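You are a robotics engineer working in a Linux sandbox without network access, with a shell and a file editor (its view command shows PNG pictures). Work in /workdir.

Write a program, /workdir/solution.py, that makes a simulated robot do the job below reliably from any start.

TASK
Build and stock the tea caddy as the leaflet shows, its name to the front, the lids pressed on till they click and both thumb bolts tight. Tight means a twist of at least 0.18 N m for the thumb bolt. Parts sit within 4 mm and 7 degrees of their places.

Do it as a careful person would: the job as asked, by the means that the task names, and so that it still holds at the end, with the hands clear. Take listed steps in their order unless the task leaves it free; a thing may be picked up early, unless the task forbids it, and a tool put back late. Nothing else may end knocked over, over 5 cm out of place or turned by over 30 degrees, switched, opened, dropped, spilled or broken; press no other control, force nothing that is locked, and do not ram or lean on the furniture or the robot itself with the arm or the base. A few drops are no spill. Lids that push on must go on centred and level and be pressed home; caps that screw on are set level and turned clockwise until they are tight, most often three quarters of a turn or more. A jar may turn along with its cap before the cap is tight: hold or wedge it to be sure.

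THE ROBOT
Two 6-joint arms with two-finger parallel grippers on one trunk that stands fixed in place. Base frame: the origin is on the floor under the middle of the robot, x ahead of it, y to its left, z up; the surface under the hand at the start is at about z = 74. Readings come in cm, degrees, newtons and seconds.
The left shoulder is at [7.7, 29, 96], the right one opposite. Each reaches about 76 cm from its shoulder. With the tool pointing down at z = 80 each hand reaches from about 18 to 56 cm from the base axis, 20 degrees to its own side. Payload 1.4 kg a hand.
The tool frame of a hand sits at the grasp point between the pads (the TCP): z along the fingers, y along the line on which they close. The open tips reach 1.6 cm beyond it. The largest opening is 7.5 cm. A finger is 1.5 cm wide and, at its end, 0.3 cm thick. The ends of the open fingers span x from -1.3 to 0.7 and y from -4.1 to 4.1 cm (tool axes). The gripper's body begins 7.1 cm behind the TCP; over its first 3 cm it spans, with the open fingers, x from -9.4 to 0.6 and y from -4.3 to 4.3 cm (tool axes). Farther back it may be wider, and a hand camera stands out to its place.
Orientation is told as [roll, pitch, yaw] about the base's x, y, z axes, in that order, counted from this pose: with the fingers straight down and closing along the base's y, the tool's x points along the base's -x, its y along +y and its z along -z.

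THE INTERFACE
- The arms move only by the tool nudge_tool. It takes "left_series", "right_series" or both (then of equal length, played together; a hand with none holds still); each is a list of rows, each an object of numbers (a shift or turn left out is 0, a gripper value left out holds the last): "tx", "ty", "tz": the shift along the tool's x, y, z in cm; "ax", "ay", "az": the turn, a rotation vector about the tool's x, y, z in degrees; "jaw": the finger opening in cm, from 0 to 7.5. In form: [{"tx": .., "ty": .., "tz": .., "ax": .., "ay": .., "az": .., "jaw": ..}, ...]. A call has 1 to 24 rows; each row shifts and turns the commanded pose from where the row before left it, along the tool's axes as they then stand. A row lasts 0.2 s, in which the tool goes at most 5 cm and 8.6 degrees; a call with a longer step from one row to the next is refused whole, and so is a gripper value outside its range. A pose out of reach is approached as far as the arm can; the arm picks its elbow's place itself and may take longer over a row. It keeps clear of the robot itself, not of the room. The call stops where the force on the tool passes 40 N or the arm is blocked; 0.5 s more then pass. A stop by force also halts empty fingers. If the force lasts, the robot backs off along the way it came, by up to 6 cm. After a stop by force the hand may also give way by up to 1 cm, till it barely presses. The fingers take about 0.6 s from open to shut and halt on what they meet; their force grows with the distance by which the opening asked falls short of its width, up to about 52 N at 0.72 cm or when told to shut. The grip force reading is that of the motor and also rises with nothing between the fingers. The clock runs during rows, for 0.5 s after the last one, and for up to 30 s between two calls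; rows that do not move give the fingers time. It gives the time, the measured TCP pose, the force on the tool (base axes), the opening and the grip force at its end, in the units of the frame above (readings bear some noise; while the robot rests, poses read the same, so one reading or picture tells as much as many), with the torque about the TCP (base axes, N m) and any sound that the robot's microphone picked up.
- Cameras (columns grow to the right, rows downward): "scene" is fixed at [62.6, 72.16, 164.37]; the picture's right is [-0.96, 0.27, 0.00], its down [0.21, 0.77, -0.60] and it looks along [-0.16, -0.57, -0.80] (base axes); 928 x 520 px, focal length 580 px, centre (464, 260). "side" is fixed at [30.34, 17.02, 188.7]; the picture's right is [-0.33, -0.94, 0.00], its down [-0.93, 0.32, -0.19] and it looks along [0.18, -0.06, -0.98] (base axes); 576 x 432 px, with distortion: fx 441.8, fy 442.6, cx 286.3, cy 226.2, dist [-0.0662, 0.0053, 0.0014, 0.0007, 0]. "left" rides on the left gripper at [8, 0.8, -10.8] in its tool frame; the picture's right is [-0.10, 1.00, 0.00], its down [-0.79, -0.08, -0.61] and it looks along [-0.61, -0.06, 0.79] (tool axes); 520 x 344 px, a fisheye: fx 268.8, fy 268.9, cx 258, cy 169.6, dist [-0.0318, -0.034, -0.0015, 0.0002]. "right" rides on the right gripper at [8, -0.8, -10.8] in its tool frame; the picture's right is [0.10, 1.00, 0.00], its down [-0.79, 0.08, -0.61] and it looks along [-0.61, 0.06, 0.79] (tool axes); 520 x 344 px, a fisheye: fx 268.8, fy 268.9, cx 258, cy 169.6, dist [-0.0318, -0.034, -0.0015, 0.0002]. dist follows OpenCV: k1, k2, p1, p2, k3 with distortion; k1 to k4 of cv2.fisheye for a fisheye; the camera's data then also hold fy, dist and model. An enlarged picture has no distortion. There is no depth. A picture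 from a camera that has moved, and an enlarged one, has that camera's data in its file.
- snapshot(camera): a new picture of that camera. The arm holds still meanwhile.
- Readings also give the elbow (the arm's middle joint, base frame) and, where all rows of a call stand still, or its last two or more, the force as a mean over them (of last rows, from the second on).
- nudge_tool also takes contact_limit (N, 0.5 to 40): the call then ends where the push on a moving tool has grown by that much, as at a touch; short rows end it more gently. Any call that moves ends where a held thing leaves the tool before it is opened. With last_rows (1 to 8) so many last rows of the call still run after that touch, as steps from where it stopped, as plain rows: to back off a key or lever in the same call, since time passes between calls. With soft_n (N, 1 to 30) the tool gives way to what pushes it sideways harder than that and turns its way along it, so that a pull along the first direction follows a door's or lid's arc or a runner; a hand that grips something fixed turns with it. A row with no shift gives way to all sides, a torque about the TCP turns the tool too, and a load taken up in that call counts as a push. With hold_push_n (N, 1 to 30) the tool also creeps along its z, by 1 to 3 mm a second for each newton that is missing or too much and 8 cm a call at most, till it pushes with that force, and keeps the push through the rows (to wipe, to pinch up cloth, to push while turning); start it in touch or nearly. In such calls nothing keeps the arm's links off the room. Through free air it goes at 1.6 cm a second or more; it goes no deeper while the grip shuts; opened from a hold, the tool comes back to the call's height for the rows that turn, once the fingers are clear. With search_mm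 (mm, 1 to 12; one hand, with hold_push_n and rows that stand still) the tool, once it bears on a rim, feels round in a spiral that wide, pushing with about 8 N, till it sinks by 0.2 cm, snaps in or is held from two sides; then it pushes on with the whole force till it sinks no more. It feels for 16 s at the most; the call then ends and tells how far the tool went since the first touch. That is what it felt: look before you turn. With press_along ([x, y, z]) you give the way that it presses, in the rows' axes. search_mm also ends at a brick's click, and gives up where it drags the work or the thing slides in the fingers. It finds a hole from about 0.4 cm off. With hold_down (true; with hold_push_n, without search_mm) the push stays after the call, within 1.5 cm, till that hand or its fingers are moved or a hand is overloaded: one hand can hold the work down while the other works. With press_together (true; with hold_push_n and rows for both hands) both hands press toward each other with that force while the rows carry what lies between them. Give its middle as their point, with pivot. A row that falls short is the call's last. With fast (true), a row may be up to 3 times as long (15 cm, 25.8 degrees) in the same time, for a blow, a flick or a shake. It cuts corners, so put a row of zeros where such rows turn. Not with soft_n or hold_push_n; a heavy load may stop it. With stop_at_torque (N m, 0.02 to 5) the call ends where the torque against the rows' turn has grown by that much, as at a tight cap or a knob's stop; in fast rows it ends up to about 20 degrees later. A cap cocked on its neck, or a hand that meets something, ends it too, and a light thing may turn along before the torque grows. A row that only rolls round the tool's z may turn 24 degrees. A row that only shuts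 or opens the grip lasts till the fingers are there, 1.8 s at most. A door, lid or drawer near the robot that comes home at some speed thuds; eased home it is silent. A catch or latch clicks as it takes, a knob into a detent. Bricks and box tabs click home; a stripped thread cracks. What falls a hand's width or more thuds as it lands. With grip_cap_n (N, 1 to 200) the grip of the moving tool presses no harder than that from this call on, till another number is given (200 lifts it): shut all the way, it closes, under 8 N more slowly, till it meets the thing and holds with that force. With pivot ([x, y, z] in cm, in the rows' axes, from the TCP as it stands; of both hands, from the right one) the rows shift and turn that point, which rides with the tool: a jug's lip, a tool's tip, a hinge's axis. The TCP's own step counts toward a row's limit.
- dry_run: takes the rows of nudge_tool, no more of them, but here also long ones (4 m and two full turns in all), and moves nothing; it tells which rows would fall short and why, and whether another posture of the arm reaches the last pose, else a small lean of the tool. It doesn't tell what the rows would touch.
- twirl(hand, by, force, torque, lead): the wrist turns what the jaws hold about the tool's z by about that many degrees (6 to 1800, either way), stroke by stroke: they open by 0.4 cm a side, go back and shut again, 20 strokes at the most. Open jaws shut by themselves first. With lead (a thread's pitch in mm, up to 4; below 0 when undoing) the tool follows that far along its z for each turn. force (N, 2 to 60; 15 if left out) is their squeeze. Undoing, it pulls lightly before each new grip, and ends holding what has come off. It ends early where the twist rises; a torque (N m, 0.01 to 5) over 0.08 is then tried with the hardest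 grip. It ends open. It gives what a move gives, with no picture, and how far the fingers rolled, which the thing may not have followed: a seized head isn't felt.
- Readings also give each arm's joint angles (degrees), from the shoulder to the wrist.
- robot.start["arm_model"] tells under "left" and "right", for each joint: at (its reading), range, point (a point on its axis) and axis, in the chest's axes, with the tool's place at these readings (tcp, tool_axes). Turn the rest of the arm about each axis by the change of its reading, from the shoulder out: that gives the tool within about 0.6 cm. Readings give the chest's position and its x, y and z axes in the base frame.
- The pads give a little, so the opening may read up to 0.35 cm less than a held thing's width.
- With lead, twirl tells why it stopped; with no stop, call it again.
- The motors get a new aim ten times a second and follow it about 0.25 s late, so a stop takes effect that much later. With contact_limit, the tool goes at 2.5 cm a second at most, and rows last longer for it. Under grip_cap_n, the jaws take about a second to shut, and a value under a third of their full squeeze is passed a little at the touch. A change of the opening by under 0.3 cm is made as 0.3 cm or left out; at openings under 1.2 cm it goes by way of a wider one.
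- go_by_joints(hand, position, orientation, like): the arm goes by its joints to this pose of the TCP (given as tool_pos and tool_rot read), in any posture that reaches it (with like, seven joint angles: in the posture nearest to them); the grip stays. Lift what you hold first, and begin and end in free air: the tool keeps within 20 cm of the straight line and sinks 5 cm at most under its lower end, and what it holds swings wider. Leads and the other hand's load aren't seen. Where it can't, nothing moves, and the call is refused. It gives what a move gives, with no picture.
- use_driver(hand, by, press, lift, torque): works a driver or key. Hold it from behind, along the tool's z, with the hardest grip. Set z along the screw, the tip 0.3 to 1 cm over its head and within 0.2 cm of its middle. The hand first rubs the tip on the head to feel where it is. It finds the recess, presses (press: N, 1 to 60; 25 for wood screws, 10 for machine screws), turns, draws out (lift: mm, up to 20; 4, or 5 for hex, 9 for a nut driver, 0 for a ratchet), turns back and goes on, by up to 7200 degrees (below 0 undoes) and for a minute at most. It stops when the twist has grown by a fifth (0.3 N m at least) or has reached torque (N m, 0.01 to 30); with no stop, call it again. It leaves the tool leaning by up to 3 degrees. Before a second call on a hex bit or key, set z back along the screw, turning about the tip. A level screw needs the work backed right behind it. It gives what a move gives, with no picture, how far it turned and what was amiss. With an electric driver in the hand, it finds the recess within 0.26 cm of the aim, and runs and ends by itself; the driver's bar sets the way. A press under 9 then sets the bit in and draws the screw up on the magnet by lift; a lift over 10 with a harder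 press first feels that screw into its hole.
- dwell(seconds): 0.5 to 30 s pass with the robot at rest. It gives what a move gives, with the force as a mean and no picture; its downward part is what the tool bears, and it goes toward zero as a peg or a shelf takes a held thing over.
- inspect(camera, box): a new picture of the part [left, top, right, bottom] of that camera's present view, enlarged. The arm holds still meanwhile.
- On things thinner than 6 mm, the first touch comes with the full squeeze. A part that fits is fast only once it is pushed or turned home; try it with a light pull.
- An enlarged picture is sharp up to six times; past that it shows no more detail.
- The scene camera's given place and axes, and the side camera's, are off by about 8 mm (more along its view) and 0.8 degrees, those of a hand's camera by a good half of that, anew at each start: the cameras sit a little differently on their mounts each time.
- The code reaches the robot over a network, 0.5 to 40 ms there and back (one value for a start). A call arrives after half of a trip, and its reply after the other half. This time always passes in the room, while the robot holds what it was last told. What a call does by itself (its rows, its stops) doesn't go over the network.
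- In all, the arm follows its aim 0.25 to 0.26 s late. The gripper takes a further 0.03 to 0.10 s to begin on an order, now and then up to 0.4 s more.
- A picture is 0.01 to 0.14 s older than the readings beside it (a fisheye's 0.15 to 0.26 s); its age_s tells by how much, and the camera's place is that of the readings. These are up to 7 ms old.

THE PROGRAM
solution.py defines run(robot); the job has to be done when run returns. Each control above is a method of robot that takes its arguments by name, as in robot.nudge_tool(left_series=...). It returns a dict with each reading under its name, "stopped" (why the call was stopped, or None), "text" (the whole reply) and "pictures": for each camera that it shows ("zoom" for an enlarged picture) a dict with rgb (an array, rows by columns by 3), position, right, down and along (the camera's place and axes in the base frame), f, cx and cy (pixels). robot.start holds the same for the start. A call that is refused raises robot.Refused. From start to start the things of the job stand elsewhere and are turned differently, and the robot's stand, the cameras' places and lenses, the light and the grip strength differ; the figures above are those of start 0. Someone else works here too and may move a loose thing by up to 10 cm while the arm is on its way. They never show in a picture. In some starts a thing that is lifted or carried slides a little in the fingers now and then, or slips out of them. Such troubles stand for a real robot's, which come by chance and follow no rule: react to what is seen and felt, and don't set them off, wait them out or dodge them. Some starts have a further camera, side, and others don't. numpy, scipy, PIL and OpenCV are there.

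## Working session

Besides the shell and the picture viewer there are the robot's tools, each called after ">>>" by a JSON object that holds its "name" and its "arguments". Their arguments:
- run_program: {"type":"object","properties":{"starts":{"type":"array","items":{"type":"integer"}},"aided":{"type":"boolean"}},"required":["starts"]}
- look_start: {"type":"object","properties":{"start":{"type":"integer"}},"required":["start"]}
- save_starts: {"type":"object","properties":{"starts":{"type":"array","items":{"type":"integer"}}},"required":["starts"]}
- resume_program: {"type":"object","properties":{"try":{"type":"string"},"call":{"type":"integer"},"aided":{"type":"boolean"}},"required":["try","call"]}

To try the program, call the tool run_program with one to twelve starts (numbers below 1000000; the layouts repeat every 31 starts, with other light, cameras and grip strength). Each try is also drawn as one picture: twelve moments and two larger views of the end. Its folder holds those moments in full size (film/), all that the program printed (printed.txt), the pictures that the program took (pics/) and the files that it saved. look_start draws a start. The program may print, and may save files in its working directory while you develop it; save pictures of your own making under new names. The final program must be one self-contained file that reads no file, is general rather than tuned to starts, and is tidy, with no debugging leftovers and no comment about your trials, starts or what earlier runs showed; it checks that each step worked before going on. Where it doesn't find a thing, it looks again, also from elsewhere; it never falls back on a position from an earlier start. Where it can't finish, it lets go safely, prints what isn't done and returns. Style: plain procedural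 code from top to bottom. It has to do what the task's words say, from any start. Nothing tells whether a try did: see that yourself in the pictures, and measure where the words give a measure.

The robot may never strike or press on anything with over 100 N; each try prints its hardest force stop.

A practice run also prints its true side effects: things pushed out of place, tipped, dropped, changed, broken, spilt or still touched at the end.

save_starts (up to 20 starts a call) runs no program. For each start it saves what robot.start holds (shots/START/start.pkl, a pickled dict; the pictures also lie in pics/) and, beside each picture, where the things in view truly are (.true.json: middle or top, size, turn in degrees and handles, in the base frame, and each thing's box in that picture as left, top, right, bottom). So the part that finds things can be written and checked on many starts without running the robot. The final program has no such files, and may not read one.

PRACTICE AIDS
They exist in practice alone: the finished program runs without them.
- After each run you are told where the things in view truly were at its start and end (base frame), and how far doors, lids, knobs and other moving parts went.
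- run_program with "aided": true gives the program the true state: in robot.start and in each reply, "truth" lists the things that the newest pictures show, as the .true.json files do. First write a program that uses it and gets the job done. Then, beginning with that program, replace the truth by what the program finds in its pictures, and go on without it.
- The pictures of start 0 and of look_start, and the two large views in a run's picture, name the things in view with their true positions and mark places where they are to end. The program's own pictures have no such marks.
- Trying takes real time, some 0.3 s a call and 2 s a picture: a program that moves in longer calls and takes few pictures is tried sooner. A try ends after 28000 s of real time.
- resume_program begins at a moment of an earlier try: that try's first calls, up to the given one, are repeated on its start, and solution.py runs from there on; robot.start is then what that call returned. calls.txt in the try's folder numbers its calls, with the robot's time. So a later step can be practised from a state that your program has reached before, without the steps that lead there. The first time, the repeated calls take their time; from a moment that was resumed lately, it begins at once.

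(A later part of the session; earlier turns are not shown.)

```bash
cd /workdir; ls; ls src; wc -l src/*.py; cat build.sh; cat src/a_head.py src/b_shapes.py
```

```text
__pycache__
build.sh
bundle.py
core.py
dev.py
e1.py
e2.py
e3.py
e4.py
e5.py
e6.py
ed.py
kin.py
models.py
mont.py
pics
row.py
runs
shots
solution.py
src
start0
t1.py
t10.py
t11.py
t12.py
t13.py
t14.py
t15.py
t16.py
t17.py
t18.py
t19.py
t2.py
t20.py
t21.py
t22.py
t23.py
t24.py
t25.py
t26.py
t3.py
t4.py
t5.py
t6.py
t7.py
t8.py
t9.py
tmp
vis.py
a_head.py
b_shapes.py
c_vision.py
d_belief.py
e_motion.py
f_find.py
g_plan.py
h_look.py
i_handle.py
j_bolts.py
w_run.py
x_dev.py
  179 src/a_head.py
  134 src/b_shapes.py
  187 src/c_vision.py
  259 src/d_belief.py
  115 src/e_motion.py
  174 src/f_find.py
  191 src/g_plan.py
  124 src/h_look.py
  280 src/i_handle.py
  102 src/j_bolts.py
   13 src/w_run.py
   83 src/x_dev.py
 1841 total
#!/bin/bash
# build.sh [dev file]: joins the parts into solution.py
cd /workdir; cat src/[a-w]_*.py > core.py
if [ -n "$1" ]; then cat core.py src/x_dev.py "$1" > solution.py; else cp core.py solution.py; fi
"""Builds and stocks the tea caddy.

Every part is tracked by fitting the edges of its model to the pictures. One filter holds the poses of the parts
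together with the errors of the arms and cameras, so each picture also calibrates the robot. Units: cm and degrees.
"""
import functools
import itertools

import cv2
import numpy as np
from scipy.spatial import ConvexHull
from scipy.spatial.transform import Rotation

TABLE = 74.0
UP = np.array([0.0, 0.0, 1.0])
SIDE = {"left": 1, "right": -1}
OTHER = {"left": "right", "right": "left"}
STATE = {}


# ---------------------------------------------------------------- geometry

def rot(v):
    return cv2.Rodrigues(np.radians(np.array(v, float)))[0]


def rvec(R):
    return Rotation.from_matrix(R).as_rotvec(degrees=True)


def frame(p=(0, 0, 0), R=np.eye(3)):
    T = np.eye(4)
    T[:3, :3], T[:3, 3] = R, p
    return T


def inv(T):
    return frame(-T[:3, :3].T @ T[:3, 3], T[:3, :3].T)


def spin(yaw, p=(0, 0, 0)):
    return frame(p, rot([0, 0, yaw]))


def raised(T, height):
    return frame(height * UP) @ T


def screw(x):
    return frame(x[:3], rot(x[3:]))


def between(A, B):
    """The shift and turn from A to B, in A's axes."""
    D = inv(A) @ B
    return np.r_[D[:3, 3], rvec(D[:3, :3])]


def adjoint(T):
    """Turns a small motion in T's own axes into one in the axes that T is given in."""
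    A = np.kron(np.eye(2), T[:3, :3])
    A[:3, 3:] = np.radians(np.cross(T[:3, 3], T[:3, :3].T).T)
    return A


def carry(T, P):
    return np.asarray(P, float) @ T[:3, :3].T + T[:3, 3]


def norm(v):
    return np.linalg.norm(v, axis=-1)


def unit(v):
    return v / np.maximum(norm(v), 1e-9)[..., None]


def wrap(angle, period=360):
    return (angle + period / 2) % period - period / 2


def heading(v):
    return np.degrees(np.arctan2(v[1], v[0]))


def lean(T):
    return np.degrees(np.arccos(np.clip(T[2, 2], -1, 1)))


def tool(p, yaw=0, tilt=0, roll=0):
    """A tool pose: fingers down, then tilted forward about the closing line, then turned."""
    return frame(p, rot([0, 0, yaw]) @ rot([0, -tilt, 0]) @ rot([roll, 0, 0]) @ np.diag([-1, 1, -1]))


def tool_angles(T):
    yaw, pitch, roll = Rotation.from_matrix(T[:3, :3] @ np.diag([-1, 1, -1])).as_euler("ZYX", degrees=True)
    return yaw, -pitch, roll


# ---------------------------------------------------------------- arm kinematics

FOOT = np.array([6.0, 30.0, 96.0])
UPPER_ARM, FOREARM, WRIST, ELBOW_KINK = 26.4, 25.225, 7.4, 13.77
WRIST_TO_TCP = np.array([4.4, 0.0, 16.63])
LOWEST = np.array([-100.0, -60, 17, -87, 3, -117])
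HIGHEST = np.array([120.0, 116, 160, 87, 177, 117])


def mirror(T, side):
    M = np.diag([1, SIDE[side], 1, 1])
    return M @ T @ M


def linkage(q):
    """The left arm's shoulder, elbow and two wrist points, and the tool's pose, for these joint angles."""
    turn, pitch, sway, roll = np.radians([-q[0], 90 - q[1] - q[2] - q[3], q[4] - 90, q[5]])
    out, across = np.array([np.cos(turn), np.sin(turn), 0]), np.array([-np.sin(turn), np.cos(turn), 0])
    slopes = np.r_[0, np.radians([90 - q[1], 90 + ELBOW_KINK - q[1] - q[2]]), pitch][:, None]
    ways = out * np.cos(slopes) + UP * np.sin(slopes)
    points = FOOT + np.cumsum(ways * [[2], [UPPER_ARM], [FOREARM], [WRIST]], axis=0)
    z = ways[3] * np.cos(sway) + across * np.sin(sway)
    x, y = out * np.sin(pitch) - UP * np.cos(pitch), across * np.cos(sway) - ways[3] * np.sin(sway)
    R = np.array([x * np.cos(roll) - y * np.sin(roll), x * np.sin(roll) + y * np.cos(roll), z]).T
    return points, frame(points[3] + R @ WRIST_TO_TCP, R)


def forward(q, side):
    return mirror(linkage(q)[1], side)


def inverse(T, side):
    T = mirror(T, side)
    x, z = T[:3, 0], T[:3, 2]
    wrist = T[:3, 3] - T[:3, :3] @ WRIST_TO_TCP - FOOT
    turn = np.arctan2(wrist[1], wrist[0])
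    out, across = np.array([np.cos(turn), np.sin(turn), 0]), np.array([-np.sin(turn), np.cos(turn), 0])
    pitch, sway = np.arctan2(z[2], z @ out), np.arcsin(np.clip(z @ across, -1, 1))
    u, v = wrist @ out - 2 - WRIST * np.cos(pitch), wrist[2] - WRIST * np.sin(pitch)
    bend = np.arccos(np.clip((u * u + v * v - UPPER_ARM ** 2 - FOREARM ** 2) / (2 * UPPER_ARM * FOREARM), -1, 1))
    rise = np.arctan2(v, u) + np.arctan2(FOREARM * np.sin(bend), UPPER_ARM + FOREARM * np.cos(bend))
    x0 = out * np.sin(pitch) - UP * np.cos(pitch)
    y0 = across * np.cos(sway) - (out * np.cos(pitch) + UP * np.sin(pitch)) * np.sin(sway)
    q = np.degrees([-turn, -rise, bend, rise - bend - pitch, sway, np.arctan2(-x @ y0, x @ x0)])
    return wrap(q + [0, 90, ELBOW_KINK, -ELBOW_KINK, 90, 0])


def gravity_load(q):
    """About how hard the arm's weight bends each joint."""
    upper, fore, pitch, sway = np.radians(
        [90 - q[1], 90 + ELBOW_KINK - q[1] - q[2], 90 - q[1] - q[2] - q[3], q[4] - 90])
    wrist = (1 + np.cos(sway)) / 2 * np.cos(pitch)
    elbow = 0.6 * np.cos(fore) + wrist / 4
    return np.array([0, np.cos(upper) + elbow, elbow, wrist, np.sin(sway) * np.sin(pitch), 0])


def footing(side, errors):
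    foot = frame(FOOT * [1, SIDE[side], 1])
    return foot @ screw(errors[12:18]) @ inv(foot)


def true_pose(side, q, errors):
    """Where the tool really is at these readings, given joint offsets, sag, and errors of the foot and the tool."""
    bent = q + errors[:6] + errors[6:12] * gravity_load(q)
    return footing(side, errors) @ forward(bent, side) @ screw(errors[18:])


def joints_for(hand, T):
    """The joint readings at which the hand is really at T."""
    side, errors = hand["side"], hand["on"]["errors"]
    q = bent = inverse(inv(footing(side, errors)) @ T @ inv(screw(errors[18:]) @ hand["local"]), side)
    for _ in range(3):
        q = bent - errors[:6] - errors[6:12] * gravity_load(q)
    return q


def joint_room(q):
    return min((q - LOWEST).min(), (HIGHEST - q).min())


# ---------------------------------------------------------------- models of the parts

COLOUR = {
    "walnut": (0.5, 0.36, 0.28), "beech": (1.05, 0.86, 0.58), "slate": (0.42, 0.46, 0.53),
    "gold": (0.56, 0.44, 0.14), "steel": (0.45, 0.45, 0.47), "hole": (0.12, 0.09, 0.08),
    "finger": (0.22, 0.23, 0.25), "knob": (0.52, 0.41, 0.35), "label": (1.15, 1.15, 1.1), "unknown": (np.nan,) * 3,
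    "sugar": (1.16, 1.15, 1.15), "coffee": (0.56, 0.38, 0.27), "creamer": (0.35, 0.56, 0.94),
    "cocoa": (1.06, 0.62, 0.26), "black tea": (0.58, 0.5, 0.86), "green tea": (0.42, 0.68, 0.45),
    "camomile": (1.1, 0.9, 0.4), "beaker": (1.06, 0.5, 0.47), "inside": (0.42, 0.12, 0.1), "tea": (0.6, 0.6, 0.58),
}
CARTONS = ("sugar", "coffee", "creamer", "cocoa")
TINS = ("black tea", "green tea", "camomile")
FLOOR, RIM, PITCH, SOCKET, SOCKET_FLOOR = 1.2, 4.0, 5.8, 14.2, 2.8
TIN_HEIGHT, POST_HEIGHT, BAR_HEIGHT, BOLT_LENGTH = 7.4, 9.6, 2.0, 12.15
BAR_LEVEL, BAR_RECESS, THREAD_LEVEL = 11.8, 0.6, 2.3
# The holders that parts come in, the parts' places in them, and how deep they sit there.
HOLDERS = {
    "long divider": ("long rack", [frame((0, 0, 0.4))], 0.6),
    "short divider": ("short rack", [spin(90, (x, 0, 0.4)) for x in (-4.2, 0, 4.2)], 0.6),
    "post": ("stand", [frame((x, 0, 0.4)) for x in (-2.8, 2.8)], 2.6),
    "bolt": ("stand", [frame((x, 5.5, 0.4)) for x in (-3, 3)], 9.6),
}
# Sections of a finger from its tip back: z, the two edges in x, and the thickness.
FINGER = ((1.65, -0.58, 0.53, 0.29), (0.3, -1.8, 0.67, 0.43), (-1.2, -2.75, 0.67, 0.7), (-3.2, -4.0, 0.72, 1.47),
          (-6.3, -8.5, 0.85, 2.5))


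def block(x0, x1, y0, y1, z0, z1, colour, edges=True):
    low, high = np.sort([[x0, x1], [y0, y1], [z0, z1]]).T
    corners = np.array(list(itertools.product(*zip(low, high))), float)
    lines = [corners[[i, i | b]] for i in range(8) for b in (1, 2, 4) if edges and not i & b]
    return dict(normals=np.r_[np.eye(3), -np.eye(3)], limits=np.r_[high, -low], radius=0, colour=colour,
                lines=lines, rounds=[], corners=corners)


def drum(radius, z0, z1, colour, x=0, y=0, edges=True):
    corners = np.array(list(itertools.product((x - radius, x + radius), (y - radius, y + radius), (z0, z1))))
    return dict(normals=np.array([UP, -UP]), limits=np.array([z1, -z0]), radius=radius, centre=np.array([x, y]),
                colour=colour, lines=[], rounds=[(x, y, radius, z0, z1)] if edges else [], corners=corners)


def wedge(corners, colour, lines=()):
    corners = np.array(corners, float)
    planes = np.unique(ConvexHull(corners).equations.round(6), axis=0)
    return dict(normals=planes[:, :3], limits=-planes[:, 3], radius=0, colour=colour,
                lines=[corners[list(line)] for line in lines], rounds=[], corners=corners)


def shape(solids, symmetry=180):
    """Convex solids in one frame; symmetry is the turn about z after which it looks the same (0 if round)."""
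    corners = np.vstack([s["corners"] for s in solids])
    return dict(solids=solids, low=corners.min(0), high=corners.max(0), symmetry=symmetry,
                lines=np.array([line for s in solids for line in s["lines"]]).reshape(-1, 2, 3),
                rounds=[r for s in solids for r in s["rounds"]])


def tray_shape():
    solids = [block(-11.85, 11.85, -6.05, 6.05, 0, FLOOR, "walnut", False)]
    near, far = SOCKET - 1.14, SOCKET + 1.14
    for i in (-1, 1):
        solids += [block(-11.85, 11.85, i * 6.05, i * 6.65, 0, RIM, "walnut"),
                   block(i * 11.85, i * near, -6.65, 6.65, 0, RIM, "walnut"),
                   block(i * far, i * 16.5, -6.65, 6.65, 0, RIM, "walnut"),
                   block(i * near, i * far, -1.14, 1.14, 0, SOCKET_FLOOR, "walnut"),
                   drum(0.33, SOCKET_FLOOR, SOCKET_FLOOR + 0.01, "hole", i * SOCKET)]
        for j in (-1, 1):
            solids += [block(i * near, i * far, j * 1.14, j * 6.65, 0, RIM, "walnut"),
                       block(i * 11.35, i * 11.85, j * 0.32, j * 6.05, FLOOR, RIM, "walnut"),
                       block(i * 0.32, i * (PITCH - 0.32), j * 5.55, j * 6.05, FLOOR, RIM, "walnut"),
                       block(i * (PITCH + 0.32), i * 11.85, j * 5.55, j * 6.05, FLOOR, RIM, "walnut")]
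    return shape(solids)


def part_shapes():
    teeth = [(i * a, i * b) for i in (-1, 1) for a, b in ((0.3, PITCH - 0.3), (PITCH + 0.3, 11.8))]
    shapes = {
        "tray": tray_shape(),
        "long divider": shape([block(-11.8, 11.8, -0.25, 0.25, 0, 1.4, "beech")]
                              + [block(a, b, -0.25, 0.25, 1.4, 2.8, "beech") for a, b in teeth]),
        "short divider": shape([block(-6, 6, -0.25, 0.25, 1.4, 2.8, "beech")]
                               + [block(i * 0.3, i * 6, -0.25, 0.25, 0, 1.4, "beech") for i in (-1, 1)]),
        "long rack": shape([block(-12.45, 12.45, -1.6, 1.6, 0, 1, "slate")]),
        "short rack": shape([block(-6, 6, -6.8, 6.8, 0, 1, "slate")]),
        "stand": shape([block(-4.75, 4.75, y0, y1, 0, top, "slate")
                        for y0, y1, top in ((-2.5, 2, 3), (2, 4, 1), (4, 7, 10))], 360),
        "post": shape([block(-1.1, 1.1, -1.1, 1.1, 0, POST_HEIGHT, "beech"),
                       drum(0.34, POST_HEIGHT, POST_HEIGHT + 0.01, "hole")], 90),
        "bar": shape([block(-16.2, 16.2, -1.7, 1.7, 0, BAR_HEIGHT, "walnut")]
                     + [drum(0.35, BAR_HEIGHT, BAR_HEIGHT + 0.01, "hole", i * SOCKET) for i in (-1, 1)]),
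        "bolt": shape([drum(1.28, BOLT_LENGTH + 0.4, BOLT_LENGTH + 1.43, "gold"),
                       drum(0.78, BOLT_LENGTH, BOLT_LENGTH + 0.4, "gold"), drum(0.25, 0, BOLT_LENGTH, "steel")], 0),
        "lid": shape([drum(2.55, 0.65, 0.9, "gold"), drum(0.9, 1.1, 2.4, "knob"), drum(2.15, 0, 0.65, "gold"),
                      drum(2.35, 0.9, 1.1, "gold", edges=False)], 0),
        "beaker": shape([drum(2.55, 0, TIN_HEIGHT, "beaker"), drum(2.2, TIN_HEIGHT, TIN_HEIGHT + 0.01, "inside")], 0),
    }
    for kind in CARTONS:
        shapes[kind] = shape([block(-2.55, 2.55, -2.55, 2.55, 0, 4.6, kind)], 90)
    for kind in TINS:
        shapes[kind] = shape([drum(2.55, 0, TIN_HEIGHT, kind), drum(2.56, 4.5, 6.15, "label"),
                              drum(2.25, TIN_HEIGHT, TIN_HEIGHT + 0.01, "tea", edges=False)], 0)
    return shapes


def finger_section(section, opening, sign, grow=0.0):
    z, back, front, thick = section
    inner, z = opening / 2 - min(grow, 0.05), z + grow
    return [(x, sign * (inner + y), z) for x, y in ((back - grow, 0), (front + grow, 0),
                                                    (front + grow, thick + 2 * grow), (back - grow, 0.3 + 2 * grow))]


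def finger_shape(opening):
    sides, tip = [(i, i + 4) for i in range(4)], [(i, (i + 1) % 4) for i in range(4)]
    return shape([wedge(finger_section(a, opening, sign) + finger_section(b, opening, sign), "finger",
                        sides + (tip if a is FINGER[0] else []))
                  for sign in (-1, 1) for a, b in zip(FINGER[:3], FINGER[1:])])


def gripper_shape(opening):
    """The gripper, a little oversize, as something that hides other things."""
    solids = [wedge(finger_section(a, opening, sign, 0.12) + finger_section(b, opening, sign, 0.12), "unknown")
              for sign in (-1, 1) for a, b in ((FINGER[0], FINGER[2]), (FINGER[2], FINGER[4]))]
    return shape(solids + [block(-9.8, 1.2, -5, 5, -10.3, -5.9, "unknown", False),
                           block(-10, -0.6, -3.8, 3.8, -20, -10.3, "unknown", False),
                           block(6, 10, -2.8, 2.8, -13.5, -8.8, "unknown", False),
                           block(-1, 6, -1.4, 1.4, -13.5, -11.2, "unknown", False)])


SHAPES = part_shapes()
# The plate of the robot's stand, which overhangs the table's edge.
PLATE = dict(T=np.eye(4), shape=shape([block(-8, 16.5, -43, 43, 81.5, 85.7, "unknown", False)]))
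LINKS = [shape([drum(radius, -radius, length + radius, "unknown", edges=False)])
         for radius, length in ((5.5, UPPER_ARM), (4.5, FOREARM), (4.5, WRIST))]
```

```bash
cd /workdir; cat src/c_vision.py src/d_belief.py
```

```text
# ---------------------------------------------------------------- pictures and edges

def white_of(rgb):
    """The colour of the table top, which fills much of a whole picture."""
    pixels = rgb[::4, ::4].reshape(-1, 3).astype(np.float32)
    level = pixels.sum(1)
    low, high = np.percentile(level, [65, 92])
    return np.median(pixels[(level >= low) & (level <= high)], axis=0) + 1


def given_pose(picture):
    u, _, vt = np.linalg.svd(np.c_[picture["right"], picture["down"], picture["along"]])
    return frame(picture["position"], u @ vt)


def make_view(picture, camera):
    light = cv2.GaussianBlur((picture["rgb"] / camera["white"]).astype(np.float32) ** 2, (0, 0), 0.7)
    return dict(camera=camera, light=light, image=np.sqrt(light), lens=picture.get("model"), dist=picture.get("dist"),
                focal=np.array([picture["f"], picture.get("fy", picture["f"])]),
                centre=np.array([picture["cx"], picture["cy"]]) - 0.5, slopes={})


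def project(view, P):
    T, k = view["camera"]["T"], view["dist"]
    Q = (np.asarray(P, float) - T[:3, 3]) @ T[:3, :3]
    if view["lens"] == "fisheye":
        r = np.maximum(np.hypot(Q[..., 0], Q[..., 1]), 1e-9)
        t = np.minimum(np.arctan2(r, Q[..., 2]), 1.35)
        s = t * t
        xy = Q[..., :2] * (t * (1 + s * (k[0] + s * (k[1] + s * (k[2] + s * k[3])))) / r)[..., None]
    else:
        xy = Q[..., :2] / np.maximum(Q[..., 2:], 1e-3)
        if k is not None:
            x, y = xy[..., 0], xy[..., 1]
            s = np.minimum(x * x + y * y, 3)
            g = 1 + s * (k[0] + s * (k[1] + s * k[4]))
            xy = np.stack([x * g + 2 * k[2] * x * y + k[3] * (s + 2 * x * x),
                           y * g + k[2] * (s + 2 * y * y) + 2 * k[3] * x * y], -1)
    return xy * view["focal"] + view["centre"]


def in_picture(view, uv, margin=3):
    height, width = view["image"].shape[:2]
    inside = ((uv > margin) & (uv < np.array([width, height]) - 1 - margin)).all(-1)
    return inside & (norm(uv - view["centre"]) < 0.48 * width - margin) if view["lens"] == "fisheye" else inside


def sample(image, uv):
    return cv2.remap(image, uv.astype(np.float32), None, cv2.INTER_LINEAR, borderMode=cv2.BORDER_REPLICATE)


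def first_hits(solid, eye, rays):
    """How far each ray goes to a convex solid (infinite if it misses), and the normal there."""
    along = solid["normals"] @ rays.T
    along[np.abs(along) < 1e-9] = 1e-9
    t = (solid["limits"] - solid["normals"] @ eye)[:, None] / along
    entries = np.where(along < 0, t, -1e9)
    enter, leave = entries.max(0), np.where(along > 0, t, 1e9).min(0)
    normal = solid["normals"][entries.argmax(0)]
    if solid["radius"]:
        e, flat = eye[:2] - solid["centre"], rays[:, :2]
        a, b = (flat ** 2).sum(1), flat @ e
        root = b * b - a * (e @ e - solid["radius"] ** 2)
        half = np.sqrt(np.maximum(root, 0))
        wall = (-b - half) / a
        leave = np.where(root > 0, np.minimum(leave, (-b + half) / a), -1e9)
        outward = np.c_[(e + flat * wall[:, None]) / solid["radius"], 0 * wall]
        normal, enter = np.where((wall > enter)[:, None], outward, normal), np.maximum(enter, wall)
    return np.where((enter < leave) & (enter > 0), enter, np.inf), normal


def cast(scene, eye, rays):
    """Depth, shaded colour and place in the scene's list of what each ray meets first."""
    depth = np.where(rays[:, 2] < -1e-3, (TABLE - eye[2]) / np.minimum(rays[:, 2], -1e-3), 1e4)
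    colour, owner = np.ones((len(rays), 3)), np.full(len(rays), -1)
    for number, thing in enumerate(scene):
        R, model = thing["T"][:3, :3], thing["shape"]
        origin, own = (eye - thing["T"][:3, 3]) @ R, rays @ R
        own[np.abs(own) < 1e-9] = 1e-9
        if thing["T"][2, 3] < TABLE + 0.2 and model["high"][2] > 1.5:
            ground = origin + own * depth[:, None]
            shade = 0.25 * np.exp(-norm(ground - np.clip(ground, model["low"], model["high"])) / 2.5)
            colour[owner < 0] *= 1 - shade[owner < 0, None]
        a, b = (model["low"] - 1e-3 - origin) / own, (model["high"] + 1e-3 - origin) / own
        near = np.flatnonzero(np.maximum(np.minimum(a, b).max(1), 0) < np.maximum(a, b).min(1))
        for solid in model["solids"] if len(near) else ():
            far, normal = first_hits(solid, origin, own[near])
            hit = far < depth[near]
            k = near[hit]
            depth[k], owner[k] = far[hit], number
            colour[k] = np.outer(0.7 + 0.3 * normal[hit] @ R[2], COLOUR[solid["colour"]])
    return depth, colour, owner


def outline(model, eye, gap):
    """Points on a shape's edges, with their directions, in the shape's frame."""
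    points, ways, lines = [np.zeros((0, 3))], [np.zeros((0, 3))], list(model["lines"])
    for x, y, r, z0, z1 in model["rounds"]:
        a = np.linspace(0, 2 * np.pi, int(np.clip(6.3 * r / gap, 10, 90)), endpoint=False)
        for z in (z0, z1):
            points.append(np.c_[x + r * np.cos(a), y + r * np.sin(a), z + 0 * a])
            ways.append(np.c_[-np.sin(a), np.cos(a), 0 * a])
        e = eye[:2] - (x, y)
        spread = np.arccos(min(1, r / max(norm(e), 1e-6)))
        for a in np.arctan2(e[1], e[0]) + np.array([-spread, spread]):
            lines.append([[x + r * np.cos(a), y + r * np.sin(a), z] for z in (z0, z1)])
    lines = np.array(lines)
    count = np.round(norm(lines[:, 1] - lines[:, 0]) / gap + 0.2).astype(int)
    k = np.repeat(np.arange(len(count)), count)
    t = (np.arange(len(k)) - np.repeat(np.cumsum(count) - count, count) + 0.5) / count[k]
    along = lines[k, 1] - lines[k, 0]
    return np.vstack(points + [lines[k, 0] + along * t[:, None]]), np.vstack(ways + [unit(along)])


def edges(view, things, scene):
    """The edges of these things that the view should show, with the step of colour across each."""
    eye, focal = view["camera"]["T"][:3, 3], view["focal"][0]
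    parts = []
    for number, thing in enumerate(things):
        T, model = thing["T"], thing["shape"]
        origin = carry(inv(T), eye)
        far = max(norm(origin - (model["low"] + model["high"]) / 2), 10)
        points, ways = outline(model, origin, min(6 * far / focal, 1.0))
        parts.append((points, carry(T, points), ways @ T[:3, :3].T, np.full(len(points), number)))
    local, P, ways, who = [np.concatenate(column) for column in zip(*parts)]
    far, rays = norm(P - eye), unit(P - eye)
    across = np.cross(rays, ways)
    k = np.flatnonzero(in_picture(view, project(view, P)) & (norm(across) > 0.25))
    k = k[cast(scene, eye, rays[k])[0] > far[k] - 0.05]
    pixel = unit(across[k]) / focal
    seen = cast(scene, eye, np.vstack([rays[k] + s * pixel for s in (-2.6, -0.7, 0.7, 2.6)]))[1].reshape(4, -1, 3)
    step, clutter = seen[2] - seen[1], norm(seen[0] - seen[1]) + norm(seen[3] - seen[2])
    keep = (norm(step) > 0.07) & np.isfinite(clutter)
    k, step, clutter, pixel = k[keep], step[keep], clutter[keep], pixel[keep]
    uv = project(view, P[k])
    normal = unit(project(view, P[k] + 0.01 * ways[k]) - uv)[:, ::-1] * (1, -1)
    normal *= np.sign((normal * (project(view, eye + rays[k] + pixel) - uv)).sum(1))[:, None]
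    hue = step - 0.5 * step.mean(1, keepdims=True)
    weight = np.minimum(norm(step) / 0.5, 1) * norm(across[k]) * np.where(clutter > 0.3 * norm(step), 0.35, 1)
    # Between two pale greys, shadows decide which side is the brighter.
    either = (seen[1:3, keep].min((0, 2)) > 0.7) & (np.ptp(seen[1:3, keep], axis=2).max(0) < 0.08)
    return dict(local=local[k], who=who[k], uv=uv, normal=normal, weight=weight, either=either,
                level=seen[1:3, keep].mean((0, 2)), probe=hue / (hue * step).sum(1)[:, None])


def match(view, found, span):
    """The offset in pixels from each edge to the best fitting step in the picture, and how sure that is."""
    offsets, along = np.arange(-span - 2, span + 3), found["normal"][:, ::-1] * (1, -1)
    light = sum(sample(view["light"], (found["uv"] + s * along)[:, None] + offsets[:, None] * found["normal"][:, None])
                for s in (-1.7, 0, 1.7)) / 3
    level = np.sqrt(light).mean(1, keepdims=True) + 0.01
    light = light / (2 * level) * np.clip(found["level"][:, None, None] / level.mean(2, keepdims=True), 1, 1.8)
    steps = ((light[:, 2:] - light[:, :-2]) * found["probe"][:, None]).sum(2)
    steps = np.where(found["either"][:, None], np.abs(steps), steps)
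    middle, offsets = steps[:, 1:-1], offsets[2:-2]
    peak = (middle >= steps[:, :-2]) & (middle > steps[:, 2:]) & (middle > 0.08)
    score = peak * np.minimum(middle, 0.6) * np.exp(-0.5 * (offsets / (0.6 * span + 0.5)) ** 2)
    i, j = np.arange(len(score)), score.argmax(1)
    a, b, c = steps[i, j], steps[i, j + 1], steps[i, j + 2]
    fine = np.clip(0.5 * (a - c) / np.minimum(a - 2 * b + c, -1e-6), -0.5, 0.5)
    return offsets[j] + fine, peak[i, j] * np.clip(b / 0.3, 0, 1)


def agreement(view, found, P, blur):
    """For each placing P of the edge points, how well the blurred picture bears them out (0 to 1)."""
    if blur not in view["slopes"]:
        image = cv2.GaussianBlur(view["image"], (0, 0), blur)
        view["slopes"][blur] = [cv2.Sobel(image, cv2.CV_32F, a, 1 - a) * float(0.31 * np.hypot(blur, 1))
                                for a in (1, 0)]
    uv, normal = project(view, P), found["normal"]
    gx, gy = [np.einsum("snc,nc->sn", sample(g, uv), found["probe"].astype(np.float32)) for g in view["slopes"][blur]]
    across, along = gx * normal[:, 0] + gy * normal[:, 1], np.abs(gx * normal[:, 1] - gy * normal[:, 0])
    across = np.where(found["either"], np.maximum(across, -0.7 * across), across)
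    return np.clip((across - 0.7 * along) / 0.6, 0, 1) @ found["weight"] / found["weight"].sum()


def thinned(found, most):
    total = np.cumsum(found["weight"])
    k = np.unique(np.searchsorted(total, (np.arange(most) + 0.5) / most * total[-1]))
    return {name: column[k] for name, column in found.items()}


def edge_points(things, found):
    T = np.array([thing["T"] for thing in things])[found["who"]]
    return np.einsum("nij,nj->ni", T[:, :3, :3], found["local"]) + T[:, :3, 3]


# ---------------------------------------------------------------- the filter: where everything is, and how surely

ARM_DOUBT = np.r_[[2.5] * 6, 0, [1.0] * 4, 0, [0.7] * 3, [0.7] * 3, [0.08] * 3, [0.5] * 3]
VIEW_DOUBT = np.array([0.3, 0.3, 0.3, 0.5, 0.5, 0.5])
HAND_DOUBT = np.array([0.1, 0.1, 0.1, 0.22, 0.22, 0.22])


def new_body(kind, local, on=None, size=6, **more):
    """Adds something with a pose to the filter. It rides on another body, or stands in the room."""
    first = len(STATE["drift"])
    STATE["cov"], STATE["drift"] = np.pad(STATE["cov"], (0, size)), np.pad(STATE["drift"], (0, size))
    body = dict(kind=kind, local=local, on=on, rows=slice(first, first + size), **more)
    STATE["bodies"].append(body)
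    refresh()
    return body


def refresh():
    """Works out each body's pose in the room, and how that moves with the filter's numbers."""
    done = set()

    def update(body):
        if id(body) in done:
            return
        done.add(id(body))
        parent = body["on"]
        if parent:
            update(parent)
        if "errors" in body:
            body["local"] = true_pose(body["side"], body["q"], body["errors"])
        body["T"] = parent["T"] @ body["local"] if parent else body["local"]
        body["moves"] = parent["moves"].copy() if parent else np.zeros((6, len(STATE["drift"])))
        body["moves"][:, body["rows"]] = adjoint(body["T"]) @ body.get("effects", np.eye(6))

    for body in STATE["bodies"]:
        update(body)


def loosen(body, doubt, about=None):
    """Adds doubt about a body's pose: shifts and turns in the axes of the pose about (its own if left out)."""
    A = np.diag(doubt) if about is None else adjoint(inv(body["T"]) @ about) * doubt
    STATE["cov"][body["rows"], body["rows"]] += A @ A.T


def put(body, T, on, doubt, about=None):
    """Forgets what was known of a body and sets it anew."""
    body["on"], body["local"] = on, inv(on["T"]) @ T if on else T
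    STATE["cov"][body["rows"]] = 0
    STATE["cov"][:, body["rows"]] = 0
    refresh()
    loosen(body, doubt, about)


def sliding(shift, turn):
    """The doubt about something that stands on a level surface."""
    return np.array([shift, shift, 0, 0, 0, turn])


def advance(step):
    for body in STATE["bodies"]:
        if "errors" in body:
            body["errors"] = body["errors"] + step[body["rows"]]
        else:
            body["local"] = body["local"] @ screw(step[body["rows"]])
    STATE["drift"] = STATE["drift"] + step
    refresh()


def remember():
    return STATE["cov"].copy(), STATE["drift"], [dict(body) for body in STATE["bodies"]]


def recall(memory):
    STATE["cov"], STATE["drift"] = memory[0].copy(), memory[1]
    for body, copy in zip(STATE["bodies"], memory[2]):
        body.update(copy)


def seek(views, things, scene):
    """Tries poses of the things (as one piece) in the views, as far as the doubt goes, and takes the best."""
    shown = [(view, edges(view, things, scene)) for view in views]
    shown = [(view, thinned(found, 160)) for view, found in shown if len(found["uv"]) >= 10]
    if not shown:
        return
    points = [edge_points(things, found) for _, found in shown]
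    middle = points[0].mean(0)
    link = adjoint(frame(-middle)) @ (things[0]["moves"] - shown[0][0]["camera"]["moves"])
    values, axes = np.linalg.eigh(link @ STATE["cov"] @ link.T)
    sigmas = np.sqrt(np.maximum(values, 1e-10))
    random = np.random.default_rng(0)

    def placings(P, X):
        motion = (X * sigmas) @ axes.T
        turned = (P - middle) @ Rotation.from_rotvec(motion[:, 3:], degrees=True).as_matrix().transpose(0, 2, 1)
        return turned + middle + motion[:, None, :3]

    reach = [norm(np.median(norm(project(view, placings(P, np.eye(6))) - project(view, P)), axis=1))
             for (view, _), P in zip(shown, points)]
    if max(reach) < 2:
        return
    X, width = 1.25 * random.normal(size=(2500, 6)), 0.5
    for _ in range(5):
        score = np.mean([agreement(view, found, placings(P, X), int(np.clip(round(0.5 * width * pixels), 1, 6)))
                         for (view, found), P, pixels in zip(shown, points, reach)], axis=0)
        best = X[np.argsort(0.006 * (X ** 2).sum(1) - score)[:25]]
        X = np.vstack([best, np.repeat(best, 24, axis=0) + 0.6 * width * random.normal(size=(600, 6))])
        width *= 0.62
    advance(STATE["cov"] @ link.T @ axes @ (best[0] / sigmas))


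def fit(views, things, scene, spans=(6, 4, 3)):
    """Brings the models' edges onto the pictures' and updates the filter.

    Gives for each view and thing the weight of the edges that were borne out, and of all that should show: of all
    edges, and of those that tell the thing's place along its own x.
    """
    size = len(STATE["drift"])
    tally, information = np.zeros((2, len(views), len(things), 2)), np.zeros((size, size))
    for span in spans:
        matched = []
        for number, view in enumerate(views):
            found = edges(view, things, scene)
            if len(found["uv"]):
                matched.append((number, view, found, *match(view, found, span)))
        for _ in range(3):
            information, pull = np.zeros((size, size)), np.zeros(size)
            for number, view, found, offset, sure in matched:
                P, normal, who = edge_points(things, found), found["normal"], found["who"]
                uv = project(view, P)
                miss = offset - ((uv - found["uv"]) * normal).sum(1)
                slope = np.stack([((project(view, P + 0.01 * a) - uv) * normal).sum(1) * 100 for a in np.eye(3)], 1)
                noise = np.hypot(0.5, 0.025 * norm(slope))
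                weight = found["weight"] * sure / (2 * noise) ** 2
                weight = weight / (1 + (miss / np.maximum(1.3 * noise, span / 3)) ** 2) ** 2
                rows = np.c_[slope, np.radians(np.cross(P, slope))]
                for i in np.unique(who):
                    mine, link = who == i, things[i]["moves"] - view["camera"]["moves"]
                    information += link.T @ (rows[mine].T @ (rows[mine] * weight[mine, None])) @ link
                    pull += link.T @ (rows[mine].T @ (weight * miss)[mine])
                borne = found["weight"] * sure * (np.abs(miss) < 2.2 * noise)
                endwise = (unit(slope) * np.array([thing["T"][:3, 0] for thing in things])[who]).sum(1) ** 2
                tally[:, number] = [np.c_[np.bincount(who, w, len(things)), np.bincount(who, w * endwise, len(things))]
                                    for w in (borne, found["weight"])]
            gain = np.linalg.solve(np.eye(size) + STATE["cov"] @ information, STATE["cov"])
            advance(gain @ (pull + information @ STATE["drift"]) - STATE["drift"])
    if information.any():
        STATE["cov"] = (gain + gain.T) / 2
    STATE["drift"] = np.zeros(size)
    return tally


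def support(tally):
    """The share of the edges that were borne out; less where the things' ends were not."""
    borne, due = tally.reshape(2, -1, 2).sum(1)
    return min(borne[0] / max(due[0], 1e-6), (borne[1] + 1) / (due[1] + 1) + 0.15)


def arm_bodies(hand):
    """The gripper and the arm's links, as things that can be in the way."""
    points = linkage(hand["on"]["q"])[0] * [1, SIDE[hand["side"]], 1]
    bodies = [hand]
    for model, a, b in zip(LINKS, points, points[1:]):
        z = unit(b - a)
        x = unit(np.cross(z, [-a[1] + FOOT[1] * SIDE[hand["side"]], a[0] - FOOT[0], 0]))
        bodies.append(dict(T=frame(a, np.c_[x, np.cross(z, x), z]), shape=model))
    return bodies


def known(but=()):
    return [thing for thing in STATE["things"] if thing["known"] and not any(thing is other for other in but)]


def whole_scene(but=()):
    return known(but) + [PLATE] + [body for hand in STATE["hands"].values() for body in arm_bodies(hand)]


def things_of(kind):
    return [thing for thing in STATE["things"] if thing["kind"] == kind]


def call(name, **arguments):
    """Calls the robot, and notes its readings and what it heard."""
    reply = getattr(STATE["robot"], name)(**arguments)
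    STATE["heard"] += " ".join(line for line in reply["text"].split("\n") if line.startswith("heard"))
    if name not in ("snapshot", "inspect"):
        take_readings(reply)
    return reply


def take_readings(reply):
    STATE["reply"] = reply
    for side, hand in STATE["hands"].items():
        roll, pitch, yaw = reply[side + "_tool_rot"]
        arm = hand["on"]
        arm["read"] = tool(reply[side + "_tool_pos"], yaw, -pitch, roll)
        q = inverse(arm["read"], side)
        if np.abs(q - arm["q"]).max() > 0.5:
            T = true_pose(side, q, arm["errors"])
            arm["effects"] = np.array([between(T, true_pose(side, q, arm["errors"] + 0.01 * a)) * 100
                                       for a in np.eye(len(ARM_DOUBT))]).T
        # What the arm's model leaves unexplained changes as the arm moves on.
        kept, rows = np.exp(-norm(q - arm["q"]) / 25), hand["rows"]
        hand["local"], arm["q"] = screw(kept * between(np.eye(4), hand["local"])), q
        STATE["cov"][rows] *= kept
        STATE["cov"][:, rows] *= kept
        loosen(hand, HAND_DOUBT * np.sqrt(1 - kept ** 2))
        if abs(reply[side + "_opening"] - hand["opening"]) > 0.03:
            hand["opening"] = reply[side + "_opening"]
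            hand["shape"] = gripper_shape(hand["opening"])
    refresh()


def set_up(robot):
    STATE.clear()
    STATE.update(robot=robot, heard="", bodies=[], things=[], hands={}, cameras={}, cov=np.zeros((0, 0)), drift=np.zeros(0))
    for side in SIDE:
        size = len(ARM_DOUBT)
        arm = new_body("arm", np.eye(4), size=size, side=side, q=np.zeros(6), errors=np.zeros(size),
                       effects=np.zeros((6, size)))
        loosen(arm, ARM_DOUBT)
        STATE["hands"][side] = new_body("hand", np.eye(4), arm, side=side, opening=-1, holds=None)
    take_readings(robot.start)
    for hand in STATE["hands"].values():
        hand.update(aim=hand["on"]["read"], adrift=True, parked=False)
    for name, picture in robot.start["pictures"].items():
        hand = STATE["hands"].get(name)
        mount = new_body("mount", inv(hand["T"]) @ given_pose(picture) if hand else given_pose(picture), hand)
        loosen(mount, np.repeat([0.45, 0.35] if hand else [0.9, 0.8], 3) * [1, 1, 1 if hand else 1.6, 1, 1, 1])
        camera = new_body("camera", np.eye(4), mount, white=white_of(picture["rgb"]), placed=False)
        camera["whole"] = make_view(picture, camera)
        STATE["cameras"][name] = camera
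    counts = {"short divider": 3, "lid": 3, "post": 2, "bolt": 2}
    for kind, model in SHAPES.items():
        for _ in range(counts.get(kind, 1)):
            STATE["things"].append(new_body(kind, np.eye(4), shape=model, known=False, lost=False, done=False,
                                            sunk=HOLDERS[kind][2] if kind in HOLDERS else 0))
    for kind, (holder, places, _) in HOLDERS.items():
        for thing, place in zip(things_of(kind), places):
            thing.update(on=things_of(holder)[0], local=place)


def take_view(name, focus=None):
    """A new picture; with focus (some points), an enlarged one of these, or None if they are out of sight."""
    camera = STATE["cameras"][name]
    # Seen from afar, the things are never quite where the hands found them: such a view gets some freedom of its own.
    middle = np.array([45, 10, TABLE]) if focus is None else focus.mean(0)
    put(camera, camera["on"]["T"], camera["on"], VIEW_DOUBT * (focus is not None or name not in SIDE), frame(middle))
    if focus is None:
        camera["whole"] = make_view(call("snapshot", camera=name)["pictures"][name], camera)
        return camera["whole"]
    uv = project(camera["whole"], focus)
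    if not in_picture(camera["whole"], uv.mean(0), 12):
        return None
    middle, half = (uv.min(0) + uv.max(0)) / 2, np.maximum(np.ptp(uv, axis=0) / 2 + 6, 40)
    size = camera["whole"]["image"].shape[1::-1]
    box = np.r_[np.maximum(middle - half, 0), np.minimum(middle + half, size)]
    return make_view(call("inspect", camera=name, box=[int(v) for v in box])["pictures"]["zoom"], camera)
```

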